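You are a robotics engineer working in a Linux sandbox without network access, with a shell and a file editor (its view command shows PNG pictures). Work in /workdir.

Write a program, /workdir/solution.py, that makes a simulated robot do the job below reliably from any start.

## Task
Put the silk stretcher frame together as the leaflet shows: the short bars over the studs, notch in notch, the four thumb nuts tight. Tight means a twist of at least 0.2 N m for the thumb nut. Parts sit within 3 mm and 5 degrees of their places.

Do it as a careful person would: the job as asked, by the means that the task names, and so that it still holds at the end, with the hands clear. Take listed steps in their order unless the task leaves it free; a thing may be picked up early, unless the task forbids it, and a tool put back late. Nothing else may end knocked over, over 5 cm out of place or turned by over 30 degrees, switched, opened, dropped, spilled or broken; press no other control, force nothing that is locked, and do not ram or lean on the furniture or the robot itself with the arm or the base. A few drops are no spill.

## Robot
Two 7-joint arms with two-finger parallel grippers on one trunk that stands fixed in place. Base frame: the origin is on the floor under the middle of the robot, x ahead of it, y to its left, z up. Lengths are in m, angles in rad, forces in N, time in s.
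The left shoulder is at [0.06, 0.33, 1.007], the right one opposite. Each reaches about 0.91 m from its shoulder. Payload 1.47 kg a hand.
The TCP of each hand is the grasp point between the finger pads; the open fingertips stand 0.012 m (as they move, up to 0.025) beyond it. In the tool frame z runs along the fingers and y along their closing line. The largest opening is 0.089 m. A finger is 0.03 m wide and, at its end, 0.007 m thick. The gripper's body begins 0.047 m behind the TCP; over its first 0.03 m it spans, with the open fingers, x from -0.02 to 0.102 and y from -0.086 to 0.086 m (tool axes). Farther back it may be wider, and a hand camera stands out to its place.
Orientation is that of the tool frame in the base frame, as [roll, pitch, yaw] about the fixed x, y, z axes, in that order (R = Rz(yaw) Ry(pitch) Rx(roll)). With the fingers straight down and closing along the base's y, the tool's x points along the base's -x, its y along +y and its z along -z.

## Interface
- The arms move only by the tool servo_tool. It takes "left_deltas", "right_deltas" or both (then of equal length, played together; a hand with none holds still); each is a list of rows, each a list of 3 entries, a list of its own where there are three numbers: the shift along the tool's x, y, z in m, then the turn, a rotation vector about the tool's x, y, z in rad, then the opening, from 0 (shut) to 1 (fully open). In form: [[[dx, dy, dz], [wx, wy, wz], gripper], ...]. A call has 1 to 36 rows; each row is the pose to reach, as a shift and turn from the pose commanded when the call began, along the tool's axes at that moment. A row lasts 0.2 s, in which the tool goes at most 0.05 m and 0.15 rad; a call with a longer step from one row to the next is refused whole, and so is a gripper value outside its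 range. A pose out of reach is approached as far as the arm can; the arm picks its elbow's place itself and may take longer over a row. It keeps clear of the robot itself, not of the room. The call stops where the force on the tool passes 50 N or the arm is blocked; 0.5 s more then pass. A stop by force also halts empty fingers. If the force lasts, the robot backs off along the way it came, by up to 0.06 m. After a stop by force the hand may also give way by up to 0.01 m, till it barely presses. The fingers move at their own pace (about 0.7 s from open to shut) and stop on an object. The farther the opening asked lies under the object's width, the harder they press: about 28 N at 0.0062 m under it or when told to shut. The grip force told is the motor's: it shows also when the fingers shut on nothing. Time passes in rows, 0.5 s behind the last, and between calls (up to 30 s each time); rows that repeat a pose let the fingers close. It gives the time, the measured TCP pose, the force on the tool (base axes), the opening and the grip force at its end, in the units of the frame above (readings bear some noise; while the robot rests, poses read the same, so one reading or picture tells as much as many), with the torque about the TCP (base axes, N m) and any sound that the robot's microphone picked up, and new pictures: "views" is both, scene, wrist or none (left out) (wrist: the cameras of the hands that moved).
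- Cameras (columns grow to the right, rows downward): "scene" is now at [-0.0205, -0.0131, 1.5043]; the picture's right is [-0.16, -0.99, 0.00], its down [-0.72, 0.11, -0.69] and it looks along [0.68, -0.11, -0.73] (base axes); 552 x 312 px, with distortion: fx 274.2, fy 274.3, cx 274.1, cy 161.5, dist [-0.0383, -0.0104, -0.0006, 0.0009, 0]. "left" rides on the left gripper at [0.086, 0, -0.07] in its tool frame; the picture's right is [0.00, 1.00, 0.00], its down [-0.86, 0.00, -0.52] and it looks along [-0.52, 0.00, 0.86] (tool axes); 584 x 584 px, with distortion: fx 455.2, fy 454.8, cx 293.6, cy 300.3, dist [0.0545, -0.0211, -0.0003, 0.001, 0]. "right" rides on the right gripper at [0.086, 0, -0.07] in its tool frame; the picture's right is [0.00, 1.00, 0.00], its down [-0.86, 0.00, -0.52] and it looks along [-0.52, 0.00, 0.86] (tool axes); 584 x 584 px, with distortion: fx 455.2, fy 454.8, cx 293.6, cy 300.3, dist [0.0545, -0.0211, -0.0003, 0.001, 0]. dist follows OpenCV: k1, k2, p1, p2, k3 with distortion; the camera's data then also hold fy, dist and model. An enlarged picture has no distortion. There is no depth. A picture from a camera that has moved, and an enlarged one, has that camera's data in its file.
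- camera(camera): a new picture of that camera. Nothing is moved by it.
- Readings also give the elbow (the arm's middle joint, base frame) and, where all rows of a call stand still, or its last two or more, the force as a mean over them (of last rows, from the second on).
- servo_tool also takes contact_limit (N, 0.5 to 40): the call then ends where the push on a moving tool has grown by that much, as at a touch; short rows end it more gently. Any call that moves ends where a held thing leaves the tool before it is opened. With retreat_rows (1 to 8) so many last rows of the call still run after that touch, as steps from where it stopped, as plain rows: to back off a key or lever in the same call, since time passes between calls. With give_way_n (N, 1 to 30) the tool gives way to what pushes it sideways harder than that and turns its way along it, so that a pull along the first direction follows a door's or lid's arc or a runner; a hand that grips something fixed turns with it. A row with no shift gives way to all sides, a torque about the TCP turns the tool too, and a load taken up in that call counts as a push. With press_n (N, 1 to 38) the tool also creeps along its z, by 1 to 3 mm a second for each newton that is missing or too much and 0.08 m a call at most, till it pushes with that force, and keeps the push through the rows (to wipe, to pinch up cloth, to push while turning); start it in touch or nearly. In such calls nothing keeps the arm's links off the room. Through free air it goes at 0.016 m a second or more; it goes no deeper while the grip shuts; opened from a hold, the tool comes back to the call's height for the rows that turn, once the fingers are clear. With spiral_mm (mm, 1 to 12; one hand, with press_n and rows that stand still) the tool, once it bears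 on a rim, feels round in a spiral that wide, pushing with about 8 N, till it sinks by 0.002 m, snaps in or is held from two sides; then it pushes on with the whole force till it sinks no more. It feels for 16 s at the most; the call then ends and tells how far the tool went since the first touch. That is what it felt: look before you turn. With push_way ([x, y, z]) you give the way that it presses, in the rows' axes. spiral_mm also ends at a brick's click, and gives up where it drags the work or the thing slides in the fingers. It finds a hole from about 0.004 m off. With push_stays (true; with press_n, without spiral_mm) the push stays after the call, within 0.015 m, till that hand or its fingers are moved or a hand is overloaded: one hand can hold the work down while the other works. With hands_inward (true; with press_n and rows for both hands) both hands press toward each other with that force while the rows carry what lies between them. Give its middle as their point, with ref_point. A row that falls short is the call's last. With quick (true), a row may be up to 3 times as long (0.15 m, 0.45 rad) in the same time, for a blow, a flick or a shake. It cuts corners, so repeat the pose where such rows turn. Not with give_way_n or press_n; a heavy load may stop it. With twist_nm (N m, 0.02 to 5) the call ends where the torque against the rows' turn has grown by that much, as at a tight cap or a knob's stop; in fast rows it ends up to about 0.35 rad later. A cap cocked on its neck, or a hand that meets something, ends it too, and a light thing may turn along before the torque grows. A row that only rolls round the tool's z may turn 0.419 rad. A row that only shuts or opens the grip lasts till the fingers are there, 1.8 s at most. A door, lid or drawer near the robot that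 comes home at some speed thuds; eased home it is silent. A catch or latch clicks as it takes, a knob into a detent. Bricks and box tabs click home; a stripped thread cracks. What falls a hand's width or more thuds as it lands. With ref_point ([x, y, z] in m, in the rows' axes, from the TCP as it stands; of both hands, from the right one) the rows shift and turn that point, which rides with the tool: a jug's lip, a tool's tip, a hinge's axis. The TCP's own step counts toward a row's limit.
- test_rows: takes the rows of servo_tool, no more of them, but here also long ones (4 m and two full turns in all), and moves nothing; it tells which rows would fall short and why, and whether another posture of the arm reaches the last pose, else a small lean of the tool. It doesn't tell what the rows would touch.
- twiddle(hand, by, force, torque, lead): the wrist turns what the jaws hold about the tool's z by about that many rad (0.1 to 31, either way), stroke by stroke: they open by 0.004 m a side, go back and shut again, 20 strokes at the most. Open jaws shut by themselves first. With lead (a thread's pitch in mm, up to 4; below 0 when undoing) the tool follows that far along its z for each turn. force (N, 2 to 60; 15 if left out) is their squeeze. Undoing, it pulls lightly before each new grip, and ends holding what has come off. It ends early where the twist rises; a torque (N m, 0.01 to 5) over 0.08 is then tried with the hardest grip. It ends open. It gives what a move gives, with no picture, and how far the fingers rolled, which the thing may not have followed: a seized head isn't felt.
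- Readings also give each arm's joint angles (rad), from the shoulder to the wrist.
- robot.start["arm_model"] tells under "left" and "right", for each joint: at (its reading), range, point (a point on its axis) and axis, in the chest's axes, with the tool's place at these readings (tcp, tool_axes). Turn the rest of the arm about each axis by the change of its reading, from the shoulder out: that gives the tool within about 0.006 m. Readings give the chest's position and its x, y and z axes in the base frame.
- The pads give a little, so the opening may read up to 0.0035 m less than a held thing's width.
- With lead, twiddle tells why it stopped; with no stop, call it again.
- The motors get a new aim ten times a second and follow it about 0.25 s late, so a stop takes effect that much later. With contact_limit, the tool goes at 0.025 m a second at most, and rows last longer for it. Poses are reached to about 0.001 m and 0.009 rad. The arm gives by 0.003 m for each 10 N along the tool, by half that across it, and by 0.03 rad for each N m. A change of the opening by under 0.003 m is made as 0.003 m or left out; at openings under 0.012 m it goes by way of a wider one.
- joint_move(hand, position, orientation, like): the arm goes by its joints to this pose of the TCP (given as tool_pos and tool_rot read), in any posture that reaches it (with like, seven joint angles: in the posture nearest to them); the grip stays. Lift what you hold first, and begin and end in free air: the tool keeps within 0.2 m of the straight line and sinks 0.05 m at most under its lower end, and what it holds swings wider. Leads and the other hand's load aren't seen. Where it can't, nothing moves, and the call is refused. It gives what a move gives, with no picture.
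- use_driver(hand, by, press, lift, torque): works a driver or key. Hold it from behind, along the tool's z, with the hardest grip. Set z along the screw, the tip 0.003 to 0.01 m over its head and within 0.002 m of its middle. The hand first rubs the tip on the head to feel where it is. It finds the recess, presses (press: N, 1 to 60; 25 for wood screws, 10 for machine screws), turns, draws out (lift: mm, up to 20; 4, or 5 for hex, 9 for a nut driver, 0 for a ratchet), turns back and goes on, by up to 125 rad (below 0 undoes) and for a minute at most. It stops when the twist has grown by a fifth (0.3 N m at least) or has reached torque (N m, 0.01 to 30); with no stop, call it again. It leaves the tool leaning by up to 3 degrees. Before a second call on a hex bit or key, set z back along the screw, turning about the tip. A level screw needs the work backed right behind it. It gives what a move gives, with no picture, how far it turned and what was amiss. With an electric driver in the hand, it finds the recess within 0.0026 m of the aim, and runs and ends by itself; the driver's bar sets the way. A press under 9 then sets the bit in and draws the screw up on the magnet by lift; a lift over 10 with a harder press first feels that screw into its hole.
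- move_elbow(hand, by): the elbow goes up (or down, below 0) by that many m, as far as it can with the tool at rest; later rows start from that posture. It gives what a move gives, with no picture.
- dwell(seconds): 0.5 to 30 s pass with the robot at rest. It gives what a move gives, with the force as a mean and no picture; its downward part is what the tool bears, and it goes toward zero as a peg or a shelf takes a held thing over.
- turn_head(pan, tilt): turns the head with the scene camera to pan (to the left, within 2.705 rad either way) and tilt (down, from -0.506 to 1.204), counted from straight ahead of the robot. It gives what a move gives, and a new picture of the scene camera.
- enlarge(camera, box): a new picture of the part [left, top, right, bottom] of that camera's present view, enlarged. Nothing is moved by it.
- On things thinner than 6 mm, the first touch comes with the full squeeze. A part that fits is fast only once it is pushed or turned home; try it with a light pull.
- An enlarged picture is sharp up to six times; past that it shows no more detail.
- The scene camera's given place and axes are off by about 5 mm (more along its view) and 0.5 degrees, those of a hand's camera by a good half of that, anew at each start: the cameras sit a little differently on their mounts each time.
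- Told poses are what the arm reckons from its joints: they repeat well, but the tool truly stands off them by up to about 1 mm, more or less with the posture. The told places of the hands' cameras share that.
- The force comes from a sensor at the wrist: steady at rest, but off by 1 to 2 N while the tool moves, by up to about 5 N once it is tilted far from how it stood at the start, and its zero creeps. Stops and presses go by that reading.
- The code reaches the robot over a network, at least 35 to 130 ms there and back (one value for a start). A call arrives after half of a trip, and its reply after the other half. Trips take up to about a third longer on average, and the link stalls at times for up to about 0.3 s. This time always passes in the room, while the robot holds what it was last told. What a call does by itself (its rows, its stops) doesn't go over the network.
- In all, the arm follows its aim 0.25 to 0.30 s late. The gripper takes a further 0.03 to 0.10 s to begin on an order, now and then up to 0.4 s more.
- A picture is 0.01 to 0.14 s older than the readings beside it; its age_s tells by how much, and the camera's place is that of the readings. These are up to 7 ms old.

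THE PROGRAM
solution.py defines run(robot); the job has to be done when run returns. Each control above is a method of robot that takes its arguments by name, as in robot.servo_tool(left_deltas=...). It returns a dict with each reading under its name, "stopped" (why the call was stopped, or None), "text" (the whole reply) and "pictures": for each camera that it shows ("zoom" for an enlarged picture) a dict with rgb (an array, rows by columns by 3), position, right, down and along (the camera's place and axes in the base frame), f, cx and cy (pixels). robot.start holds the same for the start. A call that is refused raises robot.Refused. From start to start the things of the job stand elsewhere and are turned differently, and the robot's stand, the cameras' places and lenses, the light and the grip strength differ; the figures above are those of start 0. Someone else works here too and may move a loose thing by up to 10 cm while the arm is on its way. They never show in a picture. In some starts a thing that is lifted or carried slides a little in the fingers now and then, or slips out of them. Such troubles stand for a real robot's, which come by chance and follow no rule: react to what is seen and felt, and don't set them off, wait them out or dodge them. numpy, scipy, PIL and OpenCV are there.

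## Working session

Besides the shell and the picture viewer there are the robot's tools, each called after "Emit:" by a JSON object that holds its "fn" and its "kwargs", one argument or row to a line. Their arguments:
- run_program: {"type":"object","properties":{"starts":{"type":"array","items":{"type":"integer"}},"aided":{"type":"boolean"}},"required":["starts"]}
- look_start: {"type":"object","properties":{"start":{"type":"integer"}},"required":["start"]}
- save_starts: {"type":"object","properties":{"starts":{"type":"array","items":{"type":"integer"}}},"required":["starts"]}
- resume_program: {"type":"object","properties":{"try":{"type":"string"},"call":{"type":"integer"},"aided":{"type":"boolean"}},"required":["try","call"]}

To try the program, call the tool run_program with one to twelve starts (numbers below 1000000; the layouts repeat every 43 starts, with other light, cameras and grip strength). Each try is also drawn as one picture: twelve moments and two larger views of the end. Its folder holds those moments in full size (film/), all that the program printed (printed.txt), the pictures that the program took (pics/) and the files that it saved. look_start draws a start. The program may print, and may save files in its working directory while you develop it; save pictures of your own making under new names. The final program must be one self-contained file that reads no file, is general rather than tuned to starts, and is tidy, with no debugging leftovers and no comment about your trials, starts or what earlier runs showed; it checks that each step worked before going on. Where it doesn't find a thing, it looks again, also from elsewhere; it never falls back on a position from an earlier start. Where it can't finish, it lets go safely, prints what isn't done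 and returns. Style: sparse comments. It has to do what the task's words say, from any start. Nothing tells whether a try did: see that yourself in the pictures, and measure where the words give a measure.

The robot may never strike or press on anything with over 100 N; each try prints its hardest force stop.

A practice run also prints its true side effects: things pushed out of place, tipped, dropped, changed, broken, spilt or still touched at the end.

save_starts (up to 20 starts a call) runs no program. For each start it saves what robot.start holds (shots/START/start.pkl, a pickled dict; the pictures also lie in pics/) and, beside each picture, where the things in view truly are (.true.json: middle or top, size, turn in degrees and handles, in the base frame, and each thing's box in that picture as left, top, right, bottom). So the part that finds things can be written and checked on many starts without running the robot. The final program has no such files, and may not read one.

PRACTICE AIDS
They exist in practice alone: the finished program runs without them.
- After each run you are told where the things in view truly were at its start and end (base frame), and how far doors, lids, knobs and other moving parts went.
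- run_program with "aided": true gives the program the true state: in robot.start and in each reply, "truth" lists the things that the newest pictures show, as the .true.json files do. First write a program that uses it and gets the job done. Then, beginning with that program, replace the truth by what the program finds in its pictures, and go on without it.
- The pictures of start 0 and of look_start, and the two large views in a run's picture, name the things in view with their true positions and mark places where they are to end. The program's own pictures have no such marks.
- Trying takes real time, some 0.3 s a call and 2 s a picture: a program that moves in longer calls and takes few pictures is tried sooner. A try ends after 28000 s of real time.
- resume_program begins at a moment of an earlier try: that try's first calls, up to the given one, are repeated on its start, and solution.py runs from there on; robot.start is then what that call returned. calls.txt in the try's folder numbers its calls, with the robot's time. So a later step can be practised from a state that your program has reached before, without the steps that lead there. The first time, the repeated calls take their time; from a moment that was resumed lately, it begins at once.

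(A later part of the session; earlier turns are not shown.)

Emit:
{"fn": "run_program", "kwargs": {
  "starts": [8032,4076]
}}

```text
start 8032: the program ran to its end; ended at 1199 s after 561 calls; force stops 0; side effects: none; picture: runs/058_start8032/film.png
truly, at the start (base frame, m): long frame bar middle [0.467, -0.217, 0.914], turned -86.0 degrees; long frame bar middle [0.569, -0.137, 0.914], turned -90.0 degrees; short frame bar middle [0.631, -0.089, 0.909], turned -93.0 degrees; short frame bar middle [0.547, -0.461, 0.909], turned -5.0 degrees; thumb nut middle [0.52, 0.073, 0.907], turned -110.0 degrees; thumb nut middle [0.618, 0.136, 0.907], turned -74.0 degrees; thumb nut middle [0.646, -0.328, 0.907], turned -128.0 degrees
truly, at the end (base frame, m): long frame bar middle [0.456, -0.109, 0.914], turned -90.0 degrees; long frame bar middle [0.586, -0.11, 0.914], turned -90.0 degrees; short frame bar middle [0.522, 0.005, 0.909], turned 0.0 degrees; short frame bar middle [0.52, -0.224, 0.909], turned 0.0 degrees; thumb nut middle [0.585, -0.225, 0.925], turned -70.0 degrees; thumb nut middle [0.456, 0.006, 0.925], turned -107.0 degrees; thumb nut middle [0.587, 0.005, 0.925], turned 22.0 degrees; thumb nut middle [0.455, -0.224, 0.925], turned 115.0 degrees
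Setback: the fingers did not close on the thumb nut.
Setback: a thumb nut is not where it should be.
Setback: a thumb nut is not where it should be.
Setback: a thumb nut is not where it should be.
Setback: the fingers did not close on the thumb nut.
The frame is together and its four thumb nuts are tight.

start 4076: the program ran to its end; ended at 971 s after 427 calls; force stops 0; side effects: none; picture: runs/058_start4076/film.png
truly, at the start (base frame, m): long frame bar middle [0.467, -0.217, 0.914], turned -86.0 degrees; long frame bar middle [0.569, -0.137, 0.914], turned -90.0 degrees; short frame bar middle [0.631, -0.089, 0.909], turned -93.0 degrees; short frame bar middle [0.547, -0.461, 0.909], turned -5.0 degrees; thumb nut middle [0.52, 0.073, 0.907], turned -110.0 degrees; thumb nut middle [0.765, -0.53, 0.907], turned 58.0 degrees; thumb nut middle [0.618, 0.136, 0.907], turned -74.0 degrees; thumb nut middle [0.646, -0.328, 0.907], turned -128.0 degrees
truly, at the end (base frame, m): long frame bar middle [0.455, -0.12, 0.914], turned -90.0 degrees; long frame bar middle [0.585, -0.121, 0.914], turned -90.0 degrees; short frame bar middle [0.52, -0.006, 0.909], turned -1.0 degrees; short frame bar middle [0.52, -0.235, 0.909], turned 0.0 degrees; thumb nut middle [0.585, -0.236, 0.925], turned -70.0 degrees; thumb nut middle [0.455, -0.005, 0.925], turned 154.0 degrees; thumb nut middle [0.585, -0.006, 0.925], turned 29.0 degrees; thumb nut middle [0.454, -0.235, 0.925], turned 174.0 degrees
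Setback: the thumb nut slipped out of the fingers.
Setback: the fingers did not close on the thumb nut.
Setback: a thumb nut is not where it should be.
The frame is together and its four thumb nuts are tight.
```

```bash
cd /workdir; for s in 8032 4076; do echo == $s; n=$(grep -n "take right nut \[ *7[3-9]" runs/058_start$s/notes.txt | head -1 | cut -d: -f1); tail -n +$n runs/058_start$s/notes.txt | grep "take\|SETBACK\|closed\|put \|expect nut\|SLID\|STOPPED" | awk '/racking/{exit} {print}' | head -34 | cut -c1-150; done; ls runs/058_start8032/state_* | tr '\n' ' '
```

```text
== 8032
 332.4 c189 take right nut [ 765.98 -526.86    0.  ] -> [ 633. -480.    0.] cost 7.9 shift 0 lean 0.65 space 0.289
 338.8 c191 expect nut [-1.37 -1.55  0.    0.    0.    0.  ] 1.00/1.00
 344.3 c194 closed right nut w 0.0 20.8 [ 0.09 -0.79  2.5 ] [-0.25  0.83 -0.38  1.1   0.98  1.22 -1.63]
 344.3 c194 SETBACK the fingers did not close on the thumb nut
 377.8 c210 take right nut [ 772.1  -535.03   13.2 ] -> [ 588.  -445.    13.2] cost 43.9 shift 0 lean 0.65 space 0.292
 388.1 c212 expect nut [ 0.92 -2.34  0.    0.    0.    0.  ] 0.36/-
 388.1 c212 SETBACK a thumb nut is not where it should be
 420.7 c228 take right nut [ 768.83 -529.63    4.02] -> [ 588.   -440.02    4.02] cost 39.7 shift 0 lean 0.65 space 0.294
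 431.1 c230 expect nut [-0.61  0.26  0.    0.    0.    0.  ] 0.67/0.15
 431.1 c230 SETBACK a thumb nut is not where it should be
 463.8 c246 take right nut [ 761.95 -515.35   10.14] -> [ 588.   -442.27    6.16] cost 44.5 shift 0 lean 0.65 space 0.287
 475.5 c248 expect nut [ 3.47 -3.47  0.    0.    0.    0.  ] 0.43/0.00
 475.5 c248 SETBACK a thumb nut is not where it should be
 568.5 c286 take right nut [ 772.03 -524.89    0.  ] -> [ 633. -480.    0.] cost 9.2 shift 0 lean 0.65 space 0.293
 580.9 c289 expect nut [-0.04 -1.19  0.    0.    0.    0.  ] 1.00/1.00
 586.1 c292 closed right nut w 0.0 22.4 [-0.27 -0.82  0.27] [-0.21  0.87 -0.46  1.06  1.04  1.25 -1.63]
 586.1 c292 SETBACK the fingers did not close on the thumb nut
 625.7 c310 take right nut [ 780.16 -522.53    3.42] -> [ 588.   -439.27    3.42] cost 44.7 shift 0 lean 0.65 space 0.297
 636.5 c312 expect nut [-2.28 -0.05  0.    0.    0.    0.  ] 0.66/0.85
 641.5 c315 closed right nut w 25.3 28.0 [ 0.27 -0.69  1.09] [-0.14  0.81 -0.45  1.2   1.04  1.07 -1.52]
 654.9 c320 put 0.4
 664.5 c327 take right nut [ 588.22 -431.6     0.  ] -> [455.2    2.42  23.5 ] cost 0.0 shift 0 lean 0.0 space 0.146
 673.1 c329 expect nut [-0.19 -0.44  0.    0.    0.    0.  ] 1.00/1.00
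 678.1 c332 closed right nut w 26.9 27.9 [-0.04 -0.12  0.3 ] [ 0.15  0.27 -0.38  1.83  0.11  1.06 -0.  ]
 678.1 c333 expect nut [-0.01 -0.08  0.    0.    0.    0.  ] 1.00/1.00
 685.4 c336 expect nut [-0.11  0.48  0.24  0.   -3.01  0.  ] 1.00/1.00
 696.8 c344 expect nut [-0.15  0.49  0.    0.    0.    0.  ] 1.00/1.00
 708.5 c351 closed right short w 28.0 27.7 [0.67 0.64 0.11] [ 0.62  0.05 -0.41  2.1   0.03  0.99  0.17]
 723.3 c362 closed right short w 28.0 27.4 [0.36 0.24 0.01] [ 0.63  0.05 -0.41  2.1   0.02  0.99  0.22]
 811.7 c389 expect nut [0.29 0.32 0.   0.   0.   0.  ] 1.00/1.00
 899.4 c411 expect nut [-0.02 -0.29  0.    0.    0.    0.  ] 1.00/1.00
 914.3 c420 closed left short w 28.0 28.2 [ 0.49  0.05 -0.21] [ 0.61  0.34  0.    1.71 -0.    1.09  0.61]
1025.1 c473 expect nut [ 0.39 -0.04  0.    0.    0.    0.  ] 1.00/1.00
1153.2 c541 expect nut [ 0.11 -0.01  0.    0.    0.    0.  ] 1.00/1.00
== 4076
 375.8 c204 take right nut [ 766.41 -529.64    0.  ] -> [ 635. -480.    0.] cost 8.0 shift 0 lean 0.65 space 0.283
 382.1 c206 expect nut [-2.01 -0.08  0.    0.    0.    0.  ] 1.00/1.00
 387.2 c209 closed right nut w 0.0 17.1 [ 0.43 -0.05  1.5 ] [-0.36  0.81 -0.17  1.11  0.82  1.16 -1.58]
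 387.2 c209 SETBACK the fingers did not close on the thumb nut
 420.9 c225 take right nut [ 772.48 -528.26    5.14] -> [ 590.   -440.05    4.04] cost 47.3 shift 0 lean 0.65 space 0.280
 430.9 c227 expect nut [-0.69  0.66  0.    0.    0.    0.  ] 0.76/0.05
 430.9 c227 SETBACK a thumb nut is not where it should be
 464.6 c243 take right nut [ 775.74 -522.19    0.  ] -> [ 635. -480.    0.] cost 12.5 shift 0 lean 0.65 space 0.282
 473.6 c245 expect nut [-0.97 -0.1   0.    0.    0.    0.  ] 1.00/1.00
 478.7 c248 closed right nut w 24.8 20.8 [0.27 0.21 0.03] [-0.26  0.85 -0.35  1.07  0.96  1.2  -1.6 ]
 478.7 c249 expect nut [ 0.4  -0.03  0.    0.    0.    0.  ] 0.97/1.00
 486.4 c253 expect nut [ 0.15  0.29 -1.1   0.   -3.34  0.  ] 0.97/1.00
 486.4 c253 SLID [ 0.07  0.28 -3.42  0.    0.    0.  ]
 491.1 c255 put -1.8
 493.7 c257 take right nut [ 634.86 -480.28    0.  ] -> [454.47  -7.26  23.5 ] cost 0.0 shift 0 lean 0.0 space 0.186
 497.1 c260 expect nut [-0.87  0.66  0.    0.    0.    0.  ] 1.00/1.00
 502.2 c263 closed right nut w 26.8 20.6 [ 0.3  -0.09 -0.07] [-0.38  0.45  0.16  1.55 -0.07  1.15  0.32]
 502.2 c264 expect nut [0.46 0.01 0.   0.   0.   0.  ] 1.00/1.00
 510.3 c267 expect nut [  1.08  -0.99  -0.58   0.   -11.48   0.  ] 1.00/1.00
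 523.9 c277 expect nut [-0.36 -0.41  0.    0.    0.    0.  ] 1.00/1.00
 534.7 c284 closed right short w 28.0 20.6 [0.07 0.57 0.14] [ 0.21  0.05 -0.01  2.1   0.    1.    0.19]
 551.2 c296 closed right short w 28.0 20.9 [0.33 0.12 0.43] [ 0.21  0.04 -0.    2.1   0.    0.99  0.2 ]
 566.4 c307 closed right short w 28.0 21.4 [0.01 0.04 0.63] [ 0.2   0.04  0.01  2.1  -0.    0.99  0.21]
 652.9 c330 expect nut [ 0.05 -0.73  0.    0.    0.    0.  ] 1.00/1.00
 743.5 c354 expect nut [-0.29 -0.54  0.    0.    0.    0.  ] 1.00/1.00
 757.4 c362 closed left short w 28.0 20.9 [ 0.07  0.15 -0.09] [ 0.47  0.36  0.19  1.69 -0.08  1.1   0.67]
 838.4 c383 expect nut [ 0.14 -0.13  0.    0.    0.    0.  ] 1.00/1.00
 928.6 c410 expect nut [-0.1   0.13  0.    0.    0.    0.  ] 1.00/1.00
runs/058_start8032/state_104.pkl runs/058_start8032/state_127.pkl runs/058_start8032/state_149.pkl runs/058_start8032/state_169.pkl runs/058_start8032/state_189.pkl runs/058_start8032/state_196.pkl runs/058_start8032/state_210.pkl runs/058_start8032/state_214.pkl runs/058_start8032/state_228.pkl runs/058_start8032/state_232.pkl runs/058_start8032/state_246.pkl runs/058_start8032/state_250.pkl runs/058_start8032/state_286.pkl runs/058_start8032/state_294.pkl runs/058_start8032/state_310.pkl runs/058_start8032/state_344.pkl runs/058_start8032/state_35.pkl 
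```

```bash
cd /workdir; cp dev/final_d.py solution.py; awk '$1>344 && $1<389' runs/058_start8032/notes.txt | cut -c1-120 | grep -v mark; sed -n '/^def nut_hints/,/^def calibrate/p;/^def upright_nut_fits/,/^def bar_hints/p;/    def survey/,/    def confirm/p' solution.py
```

```text
 344.3 c194 closed right nut w 0.0 20.8 [ 0.09 -0.79  2.5 ] [-0.25  0.83 -0.38  1.1   0.98  1.22 -1.63]
 344.3 c194 SETBACK the fingers did not close on the thumb nut
 355.4 c199 pic v048
 357.8 c201 pic v049
 368.0 c204 pic v050
 370.4 c206 pic v051
 375.5 c208 pic v052
 377.8 c210 pic v053
 377.8 c210 made out nut [  772.08  -534.84    10.15  4712.39 -1372.69    74.26] 1.3732404584464315 0.8996212121212122
 377.8 c210 survey 4 8 s[518, -225, 0, 3174, 0, 0] s[521, 3, 0, 3167, 0, 0] l[455, -112, 0, 4711, 0, 0] l[585, -108, 0, 
 377.8 c210 take right nut [ 772.1  -535.03   13.2 ] -> [ 588.  -445.    13.2] cost 43.9 shift 0 lean 0.65 space 0.292
 388.1 c212 pic v054
 388.1 c212 expect nut [ 0.92 -2.34  0.    0.    0.    0.  ] 0.36/-
 388.1 c212 SETBACK a thumb nut is not where it should be
def upright_nut_fits(views, board):
    return credible([locate(Part("nut", pos), view, 0.003) for view in views for pos in disc_candidates(view, board.inside > -0.006)])


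def admit(parts, part):
    """Adds the part to the list, unless it is there already or its kind is complete."""
    def coincides(other):
        if "nut" in (part.kind, other.kind):
            return part.kind == other.kind and apart(part.middle, other.middle) < 0.014
        return other.distance(part.pos) < 0.004 and abs(wrap(part.yaw - other.yaw, np.pi)) < 0.3 and abs(part.pos[2] - other.pos[2]) < 0.012

    if lacks(parts, part.kind) and not any(map(coincides, parts)):
        parts.append(part)


def lacks(parts, *kinds):
    return any(sum(part.kind == kind for part in parts) < COUNT[kind] for kind in kinds)


def flat_parts(views, board):
    """The parts that lie upright on the bench; this much can be told before the cameras are calibrated."""
    parts = []
    for edges in flat_bar_fits(views, board) + upright_nut_fits(views, board):
        admit(parts, locate(Part(edges.part.kind, edges.part.pos * [1, 1, 0], edges.part.yaw), edges.view, 0.004).part)
    return parts


def still_there(part, views, others):
    edges = best_fit(part, views, 0.008, others)
    if borne_out(edges) and credibility(edges) > 0.6:
        part.state[:] = edges.part.state
        return True
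    return False


def bar_hints(views, board, parts):
def nut_hints(views, board, parts):
    """Rough places that may show a nut other than the known ones, the likeliest first."""
    clues = [(credibility(edges), edges.part.middle, edges.view) for edges in upright_nut_fits(views, board)]
    for view in views:
        brass = brassiness(view, 0.012) * (board.inside > -0.025)
        clues += [(brass[i, j], np.array([*Grid.points[i, j], 0.012]), view) for i, j in peaks(brass, 0.48, 9, 6)]
    hints = []
    for _, point, view in sorted(clues, key=lambda clue: -clue[0]):
        is_known = any(apart(view.at_level(point, nut.middle[2]), nut.middle) < 0.016 for nut in parts if nut.kind == "nut")
        if not is_known and all(apart(point, hint.pos) > 0.02 for hint in hints):
            hints.append(Part("nut", point * [1, 1, 0]))
    return hints


def nut_guesses(hint, views, parts):
    """Poses of a nut on the yellowest spot near the hint, at several heights and lying in any way."""
    attitudes = [(0.0, 0.0), (0.0, -np.pi), *itertools.product(np.arange(12) * np.pi / 6, (-0.8, -np.pi / 2, -2.35))]
    near = apart(Grid.points, hint.middle) < 0.03
    for nut in (part for part in parts if part.kind == "nut"):
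        near &= apart(Grid.points, nut.middle) > 0.02
    for level in (0.0, 0.012, 0.024):
        brass, view = max(((brassiness(view, level + 0.011) * near, view) for view in views), key=lambda pair: pair[0].max())
        spot = Grid.points[np.unravel_index(np.argmax(brass), brass.shape)] if brass.max() > 0.48 else hint.middle
        for yaw, pitch in attitudes:
            nut = Part("nut", np.zeros(3), yaw, pitch).rest_at(spot, level)
            search(nut, view, parts, 0.006, 0.006)
            yield nut


def make_out(hint, views, parts):
    """The part that close views show near the hint, however it lies; None if there is none."""
    if hint.kind == "nut":
        guesses = nut_guesses(hint, views, parts)
    else:
        view = most_telling(hint, views)[0]
        ridges = [Part("short", *ridge) for ridge in bar_candidates([view], hint.distance(Grid.points) < 0.01, 0.024)]
        alike = [ridge for ridge in ridges if abs(wrap(ridge.yaw - hint.yaw, np.pi)) < 0.2]
        guesses = bar_guesses((alike + [hint])[0], view, parts)
    best, best_score = None, 0.55
    for part in guesses:
        score = np.mean(fit_freely(part, views, parts))
        if score > best_score and part.heights()[0] > -0.004:
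            best, best_score = part, score
    return best and best.settle()


def calibrate(parts, views):
    def survey(self):
        """Looks for all parts, from more places if need be, and gives whether it saw them. Known ones keep their identity."""
        views, found = [], []
        for stations in STATIONS:
            views += self.tour(stations)
            if not self.planner:
                self.get_bearings(views)
            self.confirm(found, views)
            for find_hints in (bar_hints, nut_hints):
                for hint in find_hints(views, self.board, found)[:5] if lacks(found, *COUNT) else ():
                    part = lacks(found, *(BARS if hint.kind in BARS else [hint.kind])) and self.examine(hint, found)
                    if part:
                        admit(found, part)
                        self.confirm(found, views)
            # What is missing may lie under a bar that has fallen across it.
            is_complete, has_heap = not lacks(found, *COUNT), any(part.kind in BARS and part.is_perched() for part in found)
            if is_complete or has_heap:
                break
        has_bars = has_heap or not lacks(found, *BARS)
        for part in self.parts:
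            admit(found, part)
        self.parts = found
        if not has_bars:
            raise Setback("a bar is not to be seen")
        return is_complete

    def confirm(self, found, views):
```

```bash
cd /workdir && ls && wc -l solution.py dev/final_d.py src/*.py && cmp solution.py dev/final_d.py; diff -r src dev/src_v11; cat build.sh
```

```text
__pycache__
build.sh
dev
pics
runs
shots
solution.py
src
start0
  1877 solution.py
  1877 dev/final_d.py
    91 src/a_head.py
   655 src/b_vision.py
   191 src/c_arm.py
   227 src/d_plan.py
   762 src/e_job.py
   183 src/z_dev.py
  5863 total
diff -r src/d_plan.py dev/src_v11/d_plan.py
7d6
< REACH_LEANS, ANY_YAW = (0.0, 0.25, 0.45, 0.65), np.arange(24) * np.pi / 12
98c97
<             yaws = ANY_YAW if any_way else (part.yaw, part.yaw + np.pi)
---
>             yaws = np.arange(24) * np.pi / 12 if any_way else (part.yaw, part.yaw + np.pi)
164c163
<         picks = self.picks(part, parts, REACH_LEANS)
---
>         picks = self.picks(part, parts, (0.0, 0.25, 0.45))
186,188c185
<         # Where it cannot be tipped, it is only brought elsewhere, if need be gripped from any side.
<         for penalty, yaws in ((30, None), (34, ANY_YAW)):
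<             options += [(plan._replace(cost=plan.cost + penalty), plan.lean) for plan in self.picks(nut, parts, REACH_LEANS, yaws=yaws)[:2]]
---
>         options += [(plan._replace(cost=plan.cost + 30), 0.0) for plan in self.picks(nut, parts)[:2]]
diff -r src/z_dev.py dev/src_v11/z_dev.py
167,183d166
< 
< 
< _run = run
< 
< 
< def run(robot):
<     """Test only: a resumed try may begin without the hands' pictures."""
<     pictures = dict(robot.start.get("pictures") or {})
<     for side in ("left", "right"):
<         if side not in pictures and not _RESUME_STATE():
<             pictures[side] = robot.camera(camera=side)["pictures"][side]
<     robot.start["pictures"] = pictures
<     _run(robot)
< 
< 
< def _RESUME_STATE():
<     return bool(_RESUME)
#!/bin/bash
# build.sh [final | resume STATE.pkl [survey]]
cd /workdir
if [ "$1" = final ]; then cat src/[a-e]_*.py | grep -v '# DEV$' | sed 's/  # FINAL$//' > solution.py
else cat src/[a-e]_*.py src/z_dev.py | grep -v '# FINAL$' > solution.py; fi
if [ "$1" = resume ]; then python -c "
import base64,zlib,sys
print('_RESUME, _RESURVEY =', repr(base64.b64encode(zlib.compress(open('$2','rb').read()))), ',', bool('$3'))" >> solution.py; fi
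python -m py_compile solution.py && wc -l solution.py
if [ "$1" = short ]; then echo "SKIP_TIGHTEN = True" >> solution.py; fi
```

```bash
cd /workdir && cat src/d_plan.py
```

```text
Stance = namedtuple("Stance", "cost yaw space")
Plan = namedtuple("Plan", "cost part target arm shift lean pick place")
NO_PLAN = Plan(np.inf, *[None] * 7)
NO_GAIN, NO_WAY = 10.0, 50.0
REACH_LEANS, ANY_YAW = (0.0, 0.25, 0.45, 0.65), np.arange(24) * np.pi / 12
GRIP_SHIFTS = {"long": (0, 0.02, -0.02, 0.04, -0.04), "short": (0, 0.025, -0.025), "nut": (0, 0.006, -0.006)}


def shortfall(value, wanted):
    return max(0.0, 1.0 - value / wanted) ** 2


def foot_point(part, yaw, shift):
    """The level of the part's foot, so far from its middle toward `yaw`."""
    if part.kind == "nut":
        return np.array([*part.middle[:2], part.heights()[0]]) + shift * heading(yaw)
    return part.point(shift * np.cos(part.yaw - yaw), 0.0, 0.009) - 0.009 * UP


def grip_point(part, yaw, shift=0.0, lean=0.0):
    """Where the TCP is when the fingertips hold the part's sides just above its foot."""
    spare = 0.003 if part.kind != "nut" else 0.005 if part.tilt < 0.2 else 0.0015
    tips = spare + 0.014 * abs(np.sin(lean))
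    return foot_point(part, yaw, shift) + 0.009 * UP - tool_axes(yaw, lean)[:, 2] * (TIP_LENGTH - (0.009 - tips) / np.cos(lean))


def clearance(points, parts):
    return min((part.distance(points).min() for part in parts), default=1.0)


def obstacles(part, others, level):
    """Those of the others that rise above the level, with a nut standing in for each stud that is not the part's own."""
    studs = [Part("nut", stud + (STUD_TOP - HEIGHT["nut"]) * UP) for bar in others if bar.kind == "long" for stud in bar.joints()
             if apart(stud, part.pos) > 0.006]
    return [other for other in others + studs if other.heights()[1] > level + 0.004]


class Site:
    """Where the frame is built, with its long bars across the robot's front."""

    def __init__(self, x, y):
        self.centre = np.array([x, y, 0.0])
        self.lanes = [Part("long", [x + way * HOLE_AT, y, 0.0], np.pi / 2) for way in (1, -1)]
        self.ends = [Part("short", [x, y + way * STUD_AT, 0.0]) for way in (1, -1)]
        self.studs = np.vstack([lane.joints() for lane in self.lanes])
        self.viewpoint = np.array([x - 0.05, y, 0.215]), np.pi, 0.4

    def distance(self, points):
        over = np.abs(np.asarray(points)[..., :2] - self.centre[:2]) - [HALF_LENGTH["short"], HALF_LENGTH["long"]]
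        return np.linalg.norm(np.maximum(over, 0), axis=-1)

    def has_in_lane(self, bar):
        return any(lane.distance(bar.joints()).max() < -0.004 and apart(lane.pos, bar.pos) < 0.012 for lane in self.lanes)

    def targets(self, kind):
        return {"long": [lane.pos for lane in self.lanes], "short": [end.pos for end in self.ends], "nut": self.studs}[kind]


class Planner:
    """Chooses where to build, and how to take and put each part."""

    def __init__(self, arms, board):
        self.arms, self.board = arms, board

    def choose_site(self, parts):
        xs = self.board.front + np.arange(0.11, 0.161, 0.01)
        sites = [Site(x, y) for x in xs for y in np.arange(-0.3, 0.301, 0.01)]
        site = min(sites, key=lambda site: self.site_cost(site, parts))
        if self.site_cost(site, parts) >= NO_WAY:
            raise Setback("there is no place on the bench that both arms reach")
        return site

    def site_cost(self, site, parts):
        reach = min(arm.spare_reach(stud + 0.1 * UP) for arm in self.arms for stud in site.studs
                    if arm.side * (stud[1] - site.centre[1]) > 0)
        if reach < 0.01 or min(arm.spare_reach(*site.viewpoint) for arm in self.arms) < 0.005:
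            return NO_WAY
        margin = self.board.margin(np.vstack([bar.rim() for bar in site.lanes + site.ends]))
        swing = self.board.room(np.vstack([stud + ring(0.112, 16) + 0.1 * UP for stud in site.studs]))
        if margin < 0.004 or swing < 0.0:
            return NO_WAY
        cost = 3 * shortfall(reach, 0.05) + 2 * shortfall(margin, 0.03) + 3 * shortfall(swing, 0.02)
        cost += sum(part.kind != "long" and clearance(part.rim(), [site]) < FINGER_ROOM for part in parts)
        for kind in COUNT:
            relays = np.reshape([not any(arm.reaches(part.pos) and arm.reaches(target) for arm in self.arms)
                                 for part in parts if part.kind == kind for target in site.targets(kind)], (-1, COUNT[kind]))
            cost += (1.0 if kind == "nut" else 3.0) * relays[linear_sum_assignment(relays)].sum()
        return cost + abs(site.centre[1])

    def stance(self, arm, part, shift, lean, others, yaws=None):
        """The best way to have the fingers round a part that lies so."""
        best = Stance(np.inf, 0.0, 0.0)
        in_the_way = obstacles(part, others, min(foot_point(part, part.yaw, way * shift)[2] for way in (1, -1)))
        if yaws is None:
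            any_way = part.kind == "nut" and np.sin(part.tilt) < 0.2
            yaws = ANY_YAW if any_way else (part.yaw, part.yaw + np.pi)
        for yaw in yaws:
            pos = grip_point(part, yaw, shift, lean)
            reach = arm.spare_reach(np.array([*pos[:2], max(TRAVEL, pos[2] + 0.045)]), yaw, lean)
            wrist = WRIST_RANGE - abs(arm.wrist_angle(pos, yaw))
            if reach < 0.002 or wrist < 0:
                continue
            room = self.board.room(pos + HAND @ tool_axes(yaw, lean).T)
            space = clearance(foot_point(part, yaw, shift) + FINGERS @ rot_z(yaw).T, in_the_way)
            cost = (2 * shortfall(reach, 0.04) + shortfall(wrist, 0.9) + 3 * shortfall(room, 0.02) + 4 * shortfall(space, 0.014)
                    + 0.05 * abs(arm.wrist_angle(pos, yaw)) + NO_WAY * (space < 0.001))
            best = min(best, Stance(cost, yaw, space))
        return best

    def picks(self, part, parts, leans=(0.0,), shifts=None, yaws=None):
        """Plans, still without a target, for all ways to take the part; the best first."""
        plans = []
        for arm, shift, lean in itertools.product(self.arms, shifts or GRIP_SHIFTS[part.kind], leans):
            pick = self.stance(arm, part, shift, lean, without(parts, part), yaws)
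            cost = pick.cost + (500 if part.kind == "nut" else 25) * abs(shift) + 5 * abs(lean)
            cost += 0.3 * (not arm.reaches(part.pos) or arm.side * part.pos[1] < 0)
            plans.append(Plan(cost, part, None, arm, shift, lean, pick, None))
        return sorted((plan for plan in plans if np.isfinite(plan.cost)), key=lambda plan: plan.cost)

    def ease(self, part, parts):
        return min((plan.cost for plan in self.picks(part, parts)), default=NO_WAY / 2)

    def complete(self, picks, target, parts):
        """The best of the picks for bringing the part to this target."""
        best = NO_PLAN
        for plan in picks:
            if plan.cost < best.cost:
                place = self.stance(plan.arm, target, plan.shift, plan.lean, without(parts, plan.part))
                if plan.cost + place.cost < best.cost:
                    best = plan._replace(cost=plan.cost + place.cost, target=target, place=place)
        return best

    def delivery(self, movers, targets, parts):
        """The best direct move of one of the movers to one of the targets, if there is a fair one."""
        plans = []
        for part in movers:
            picks = self.picks(part, parts)
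            rivals = [other for other in without(parts, part) if other.kind == part.kind]
            plans += [self.complete(picks, target, parts) for target in targets if clearance(target.rim(), rivals) > 0.008]
        return min((plan for plan in plans if plan.cost < 16), key=lambda plan: plan.cost + self.flexibility(plan), default=None)

    def flexibility(self, plan):
        """What both arms reach is left for later."""
        return sum(all(arm.reaches(thing.pos) for arm in self.arms) for thing in (plan.part, plan.target))

    def spots(self, part, parts, reserved, gap=0.028):
        """Places for the part with this gap to the others and to the reserved ground, the nearest first."""
        others = without(parts, part) + reserved
        xs, ys = self.board.front + np.arange(0.035, 0.25, 0.015), np.arange(-0.54, 0.5, 0.015)
        for x, y in sorted(itertools.product(xs, ys), key=lambda point: apart(point, part.pos)):
            for yaw in (0.0,) if part.kind == "nut" else (np.pi / 2, 0.0):
                spot = Part(part.kind, [x, y, 0.0], yaw)
                rim = spot.rim()
                if clearance(rim, others) > gap and self.board.margin(rim) > gap - 0.008:
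                    yield spot

    def spot_cost(self, part, spot):
        return 2 * apart(spot.pos, part.pos) + 3 * shortfall(self.board.margin(spot.rim()), 0.07)

    def detour(self, part, goals, parts, spots):
        """The best move of the part to one of the spots from which some arm can bring it to one of the goals."""
        picks = self.picks(part, parts, REACH_LEANS)
        carriers = [arm for arm in self.arms if any(arm.reaches(goal) for goal in goals)]
        plans, fallback = [], []
        for spot in spots:
            if not any(plan.arm.reaches(spot.pos) for plan in picks):
                continue
            found = plans if any(arm.reaches(spot.pos) for arm in carriers) and apart(spot.pos, part.pos) > 0.01 else fallback
            if len(found) < 25:
                plan = self.complete(picks, spot, parts)
                onward = 0.5 * (not all(arm.reaches(spot.pos) for arm in carriers)) + NO_GAIN * (found is fallback)
                found.append(plan._replace(cost=plan.cost + onward + self.spot_cost(part, spot)))
            if len(plans) >= 25 and min(plan.cost for plan in plans) < picks[0].cost + 6:
                break
        return min(plans + fallback, key=lambda plan: plan.cost, default=NO_PLAN)

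    def tipping(self, nut, parts, spots):
        """The best move that tips a nut toward upright, by a quarter turn at most, and lays it on one of the spots."""
        others = without(parts, nut)
        needed = nut.tilt - (np.pi / 2 if nut.tilt > 1.9 else 0.0)
        start = np.clip(GREATEST_LEAN - needed, -0.2 if nut.tilt > 1.9 else -0.35, 0.0)
        forward = None if np.sin(nut.tilt) < 0.2 else [nut.yaw]
        options = [(plan, min(start + needed, GREATEST_LEAN)) for plan in self.picks(nut, parts, (start,), (-0.004,), forward)]
        # Where it cannot be tipped, it is only brought elsewhere, if need be gripped from any side.
        for penalty, yaws in ((30, None), (34, ANY_YAW)):
            options += [(plan._replace(cost=plan.cost + penalty), plan.lean) for plan in self.picks(nut, parts, REACH_LEANS, yaws=yaws)[:2]]
        best = NO_PLAN
        for spot, (plan, lean), yaw in itertools.product(spots, options, (np.pi / 2, -np.pi / 2)):
            cost = plan.cost + self.spot_cost(nut, spot) + 10 * shortfall(self.board.margin(spot.rim()), 0.1)
            hand = Part("short", spot.pos + 0.12 * heading(yaw), yaw)
            if cost < best.cost and (lean < 0.6 or clearance(hand.rim(), others) > 0.055):
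                pitch = nut.copy().square_to(plan.pick.yaw).pitch + lean - plan.lean
                target = Part("nut", spot.pos, yaw, pitch).rest_at(spot.pos)
                place = self.stance(plan.arm, target, plan.shift, lean, others, [yaw])
                if cost + place.cost < best.cost:
                    best = plan._replace(cost=cost + place.cost, target=target, place=place)
        return best

    def safety(self, point):
        """How far from the bench's edges a part would land that fell here, as far as that matters."""
        return min(self.board.margin(point[None]), EDGE_ROOM)

    def way_in(self, arm, parts):
        """The level shift, clear of everything, that best takes the held part away from the bench's edges."""
        def leeway(shift):
            pos = arm.pos + shift
            return np.minimum(0.008, [clearance(outline + shift[:2], others), self.board.room(pos + HAND @ arm.axes.T),
                                      arm.spare_reach(pos + 0.05 * UP, arm.yaw, arm.lean)])

        others, tips = without(parts, arm.load), arm.pos + TIP_LENGTH * arm.axes[:, 2] + FINGERS @ rot_z(arm.yaw).T
        outline = np.vstack([arm.load.rim(), tips[:, :2]])
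        shifts, least = [np.zeros(3)], leeway(np.zeros(3))
        for way in ring(1, 16):
            shifts += itertools.takewhile(lambda shift: (leeway(shift) >= least).all(), np.outer(np.arange(1, 12), 0.005 * way))
        return max(shifts, key=lambda shift: self.safety(arm.load.middle + shift) - 0.3 * np.linalg.norm(shift))

    def way_out(self, part, parts):
        """The direction in which a part slides best into the open."""
        others = obstacles(part, without(parts, part), part.heights()[0])

        def gain(way):
            rims = [part.rim() + step * way[:2] for step in (0.005, 0.015, 0.03)]
            return sum(min(clearance(rim, others), self.board.margin(rim)) for rim in rims)

        return max(ring(1, 24), key=gain)
```

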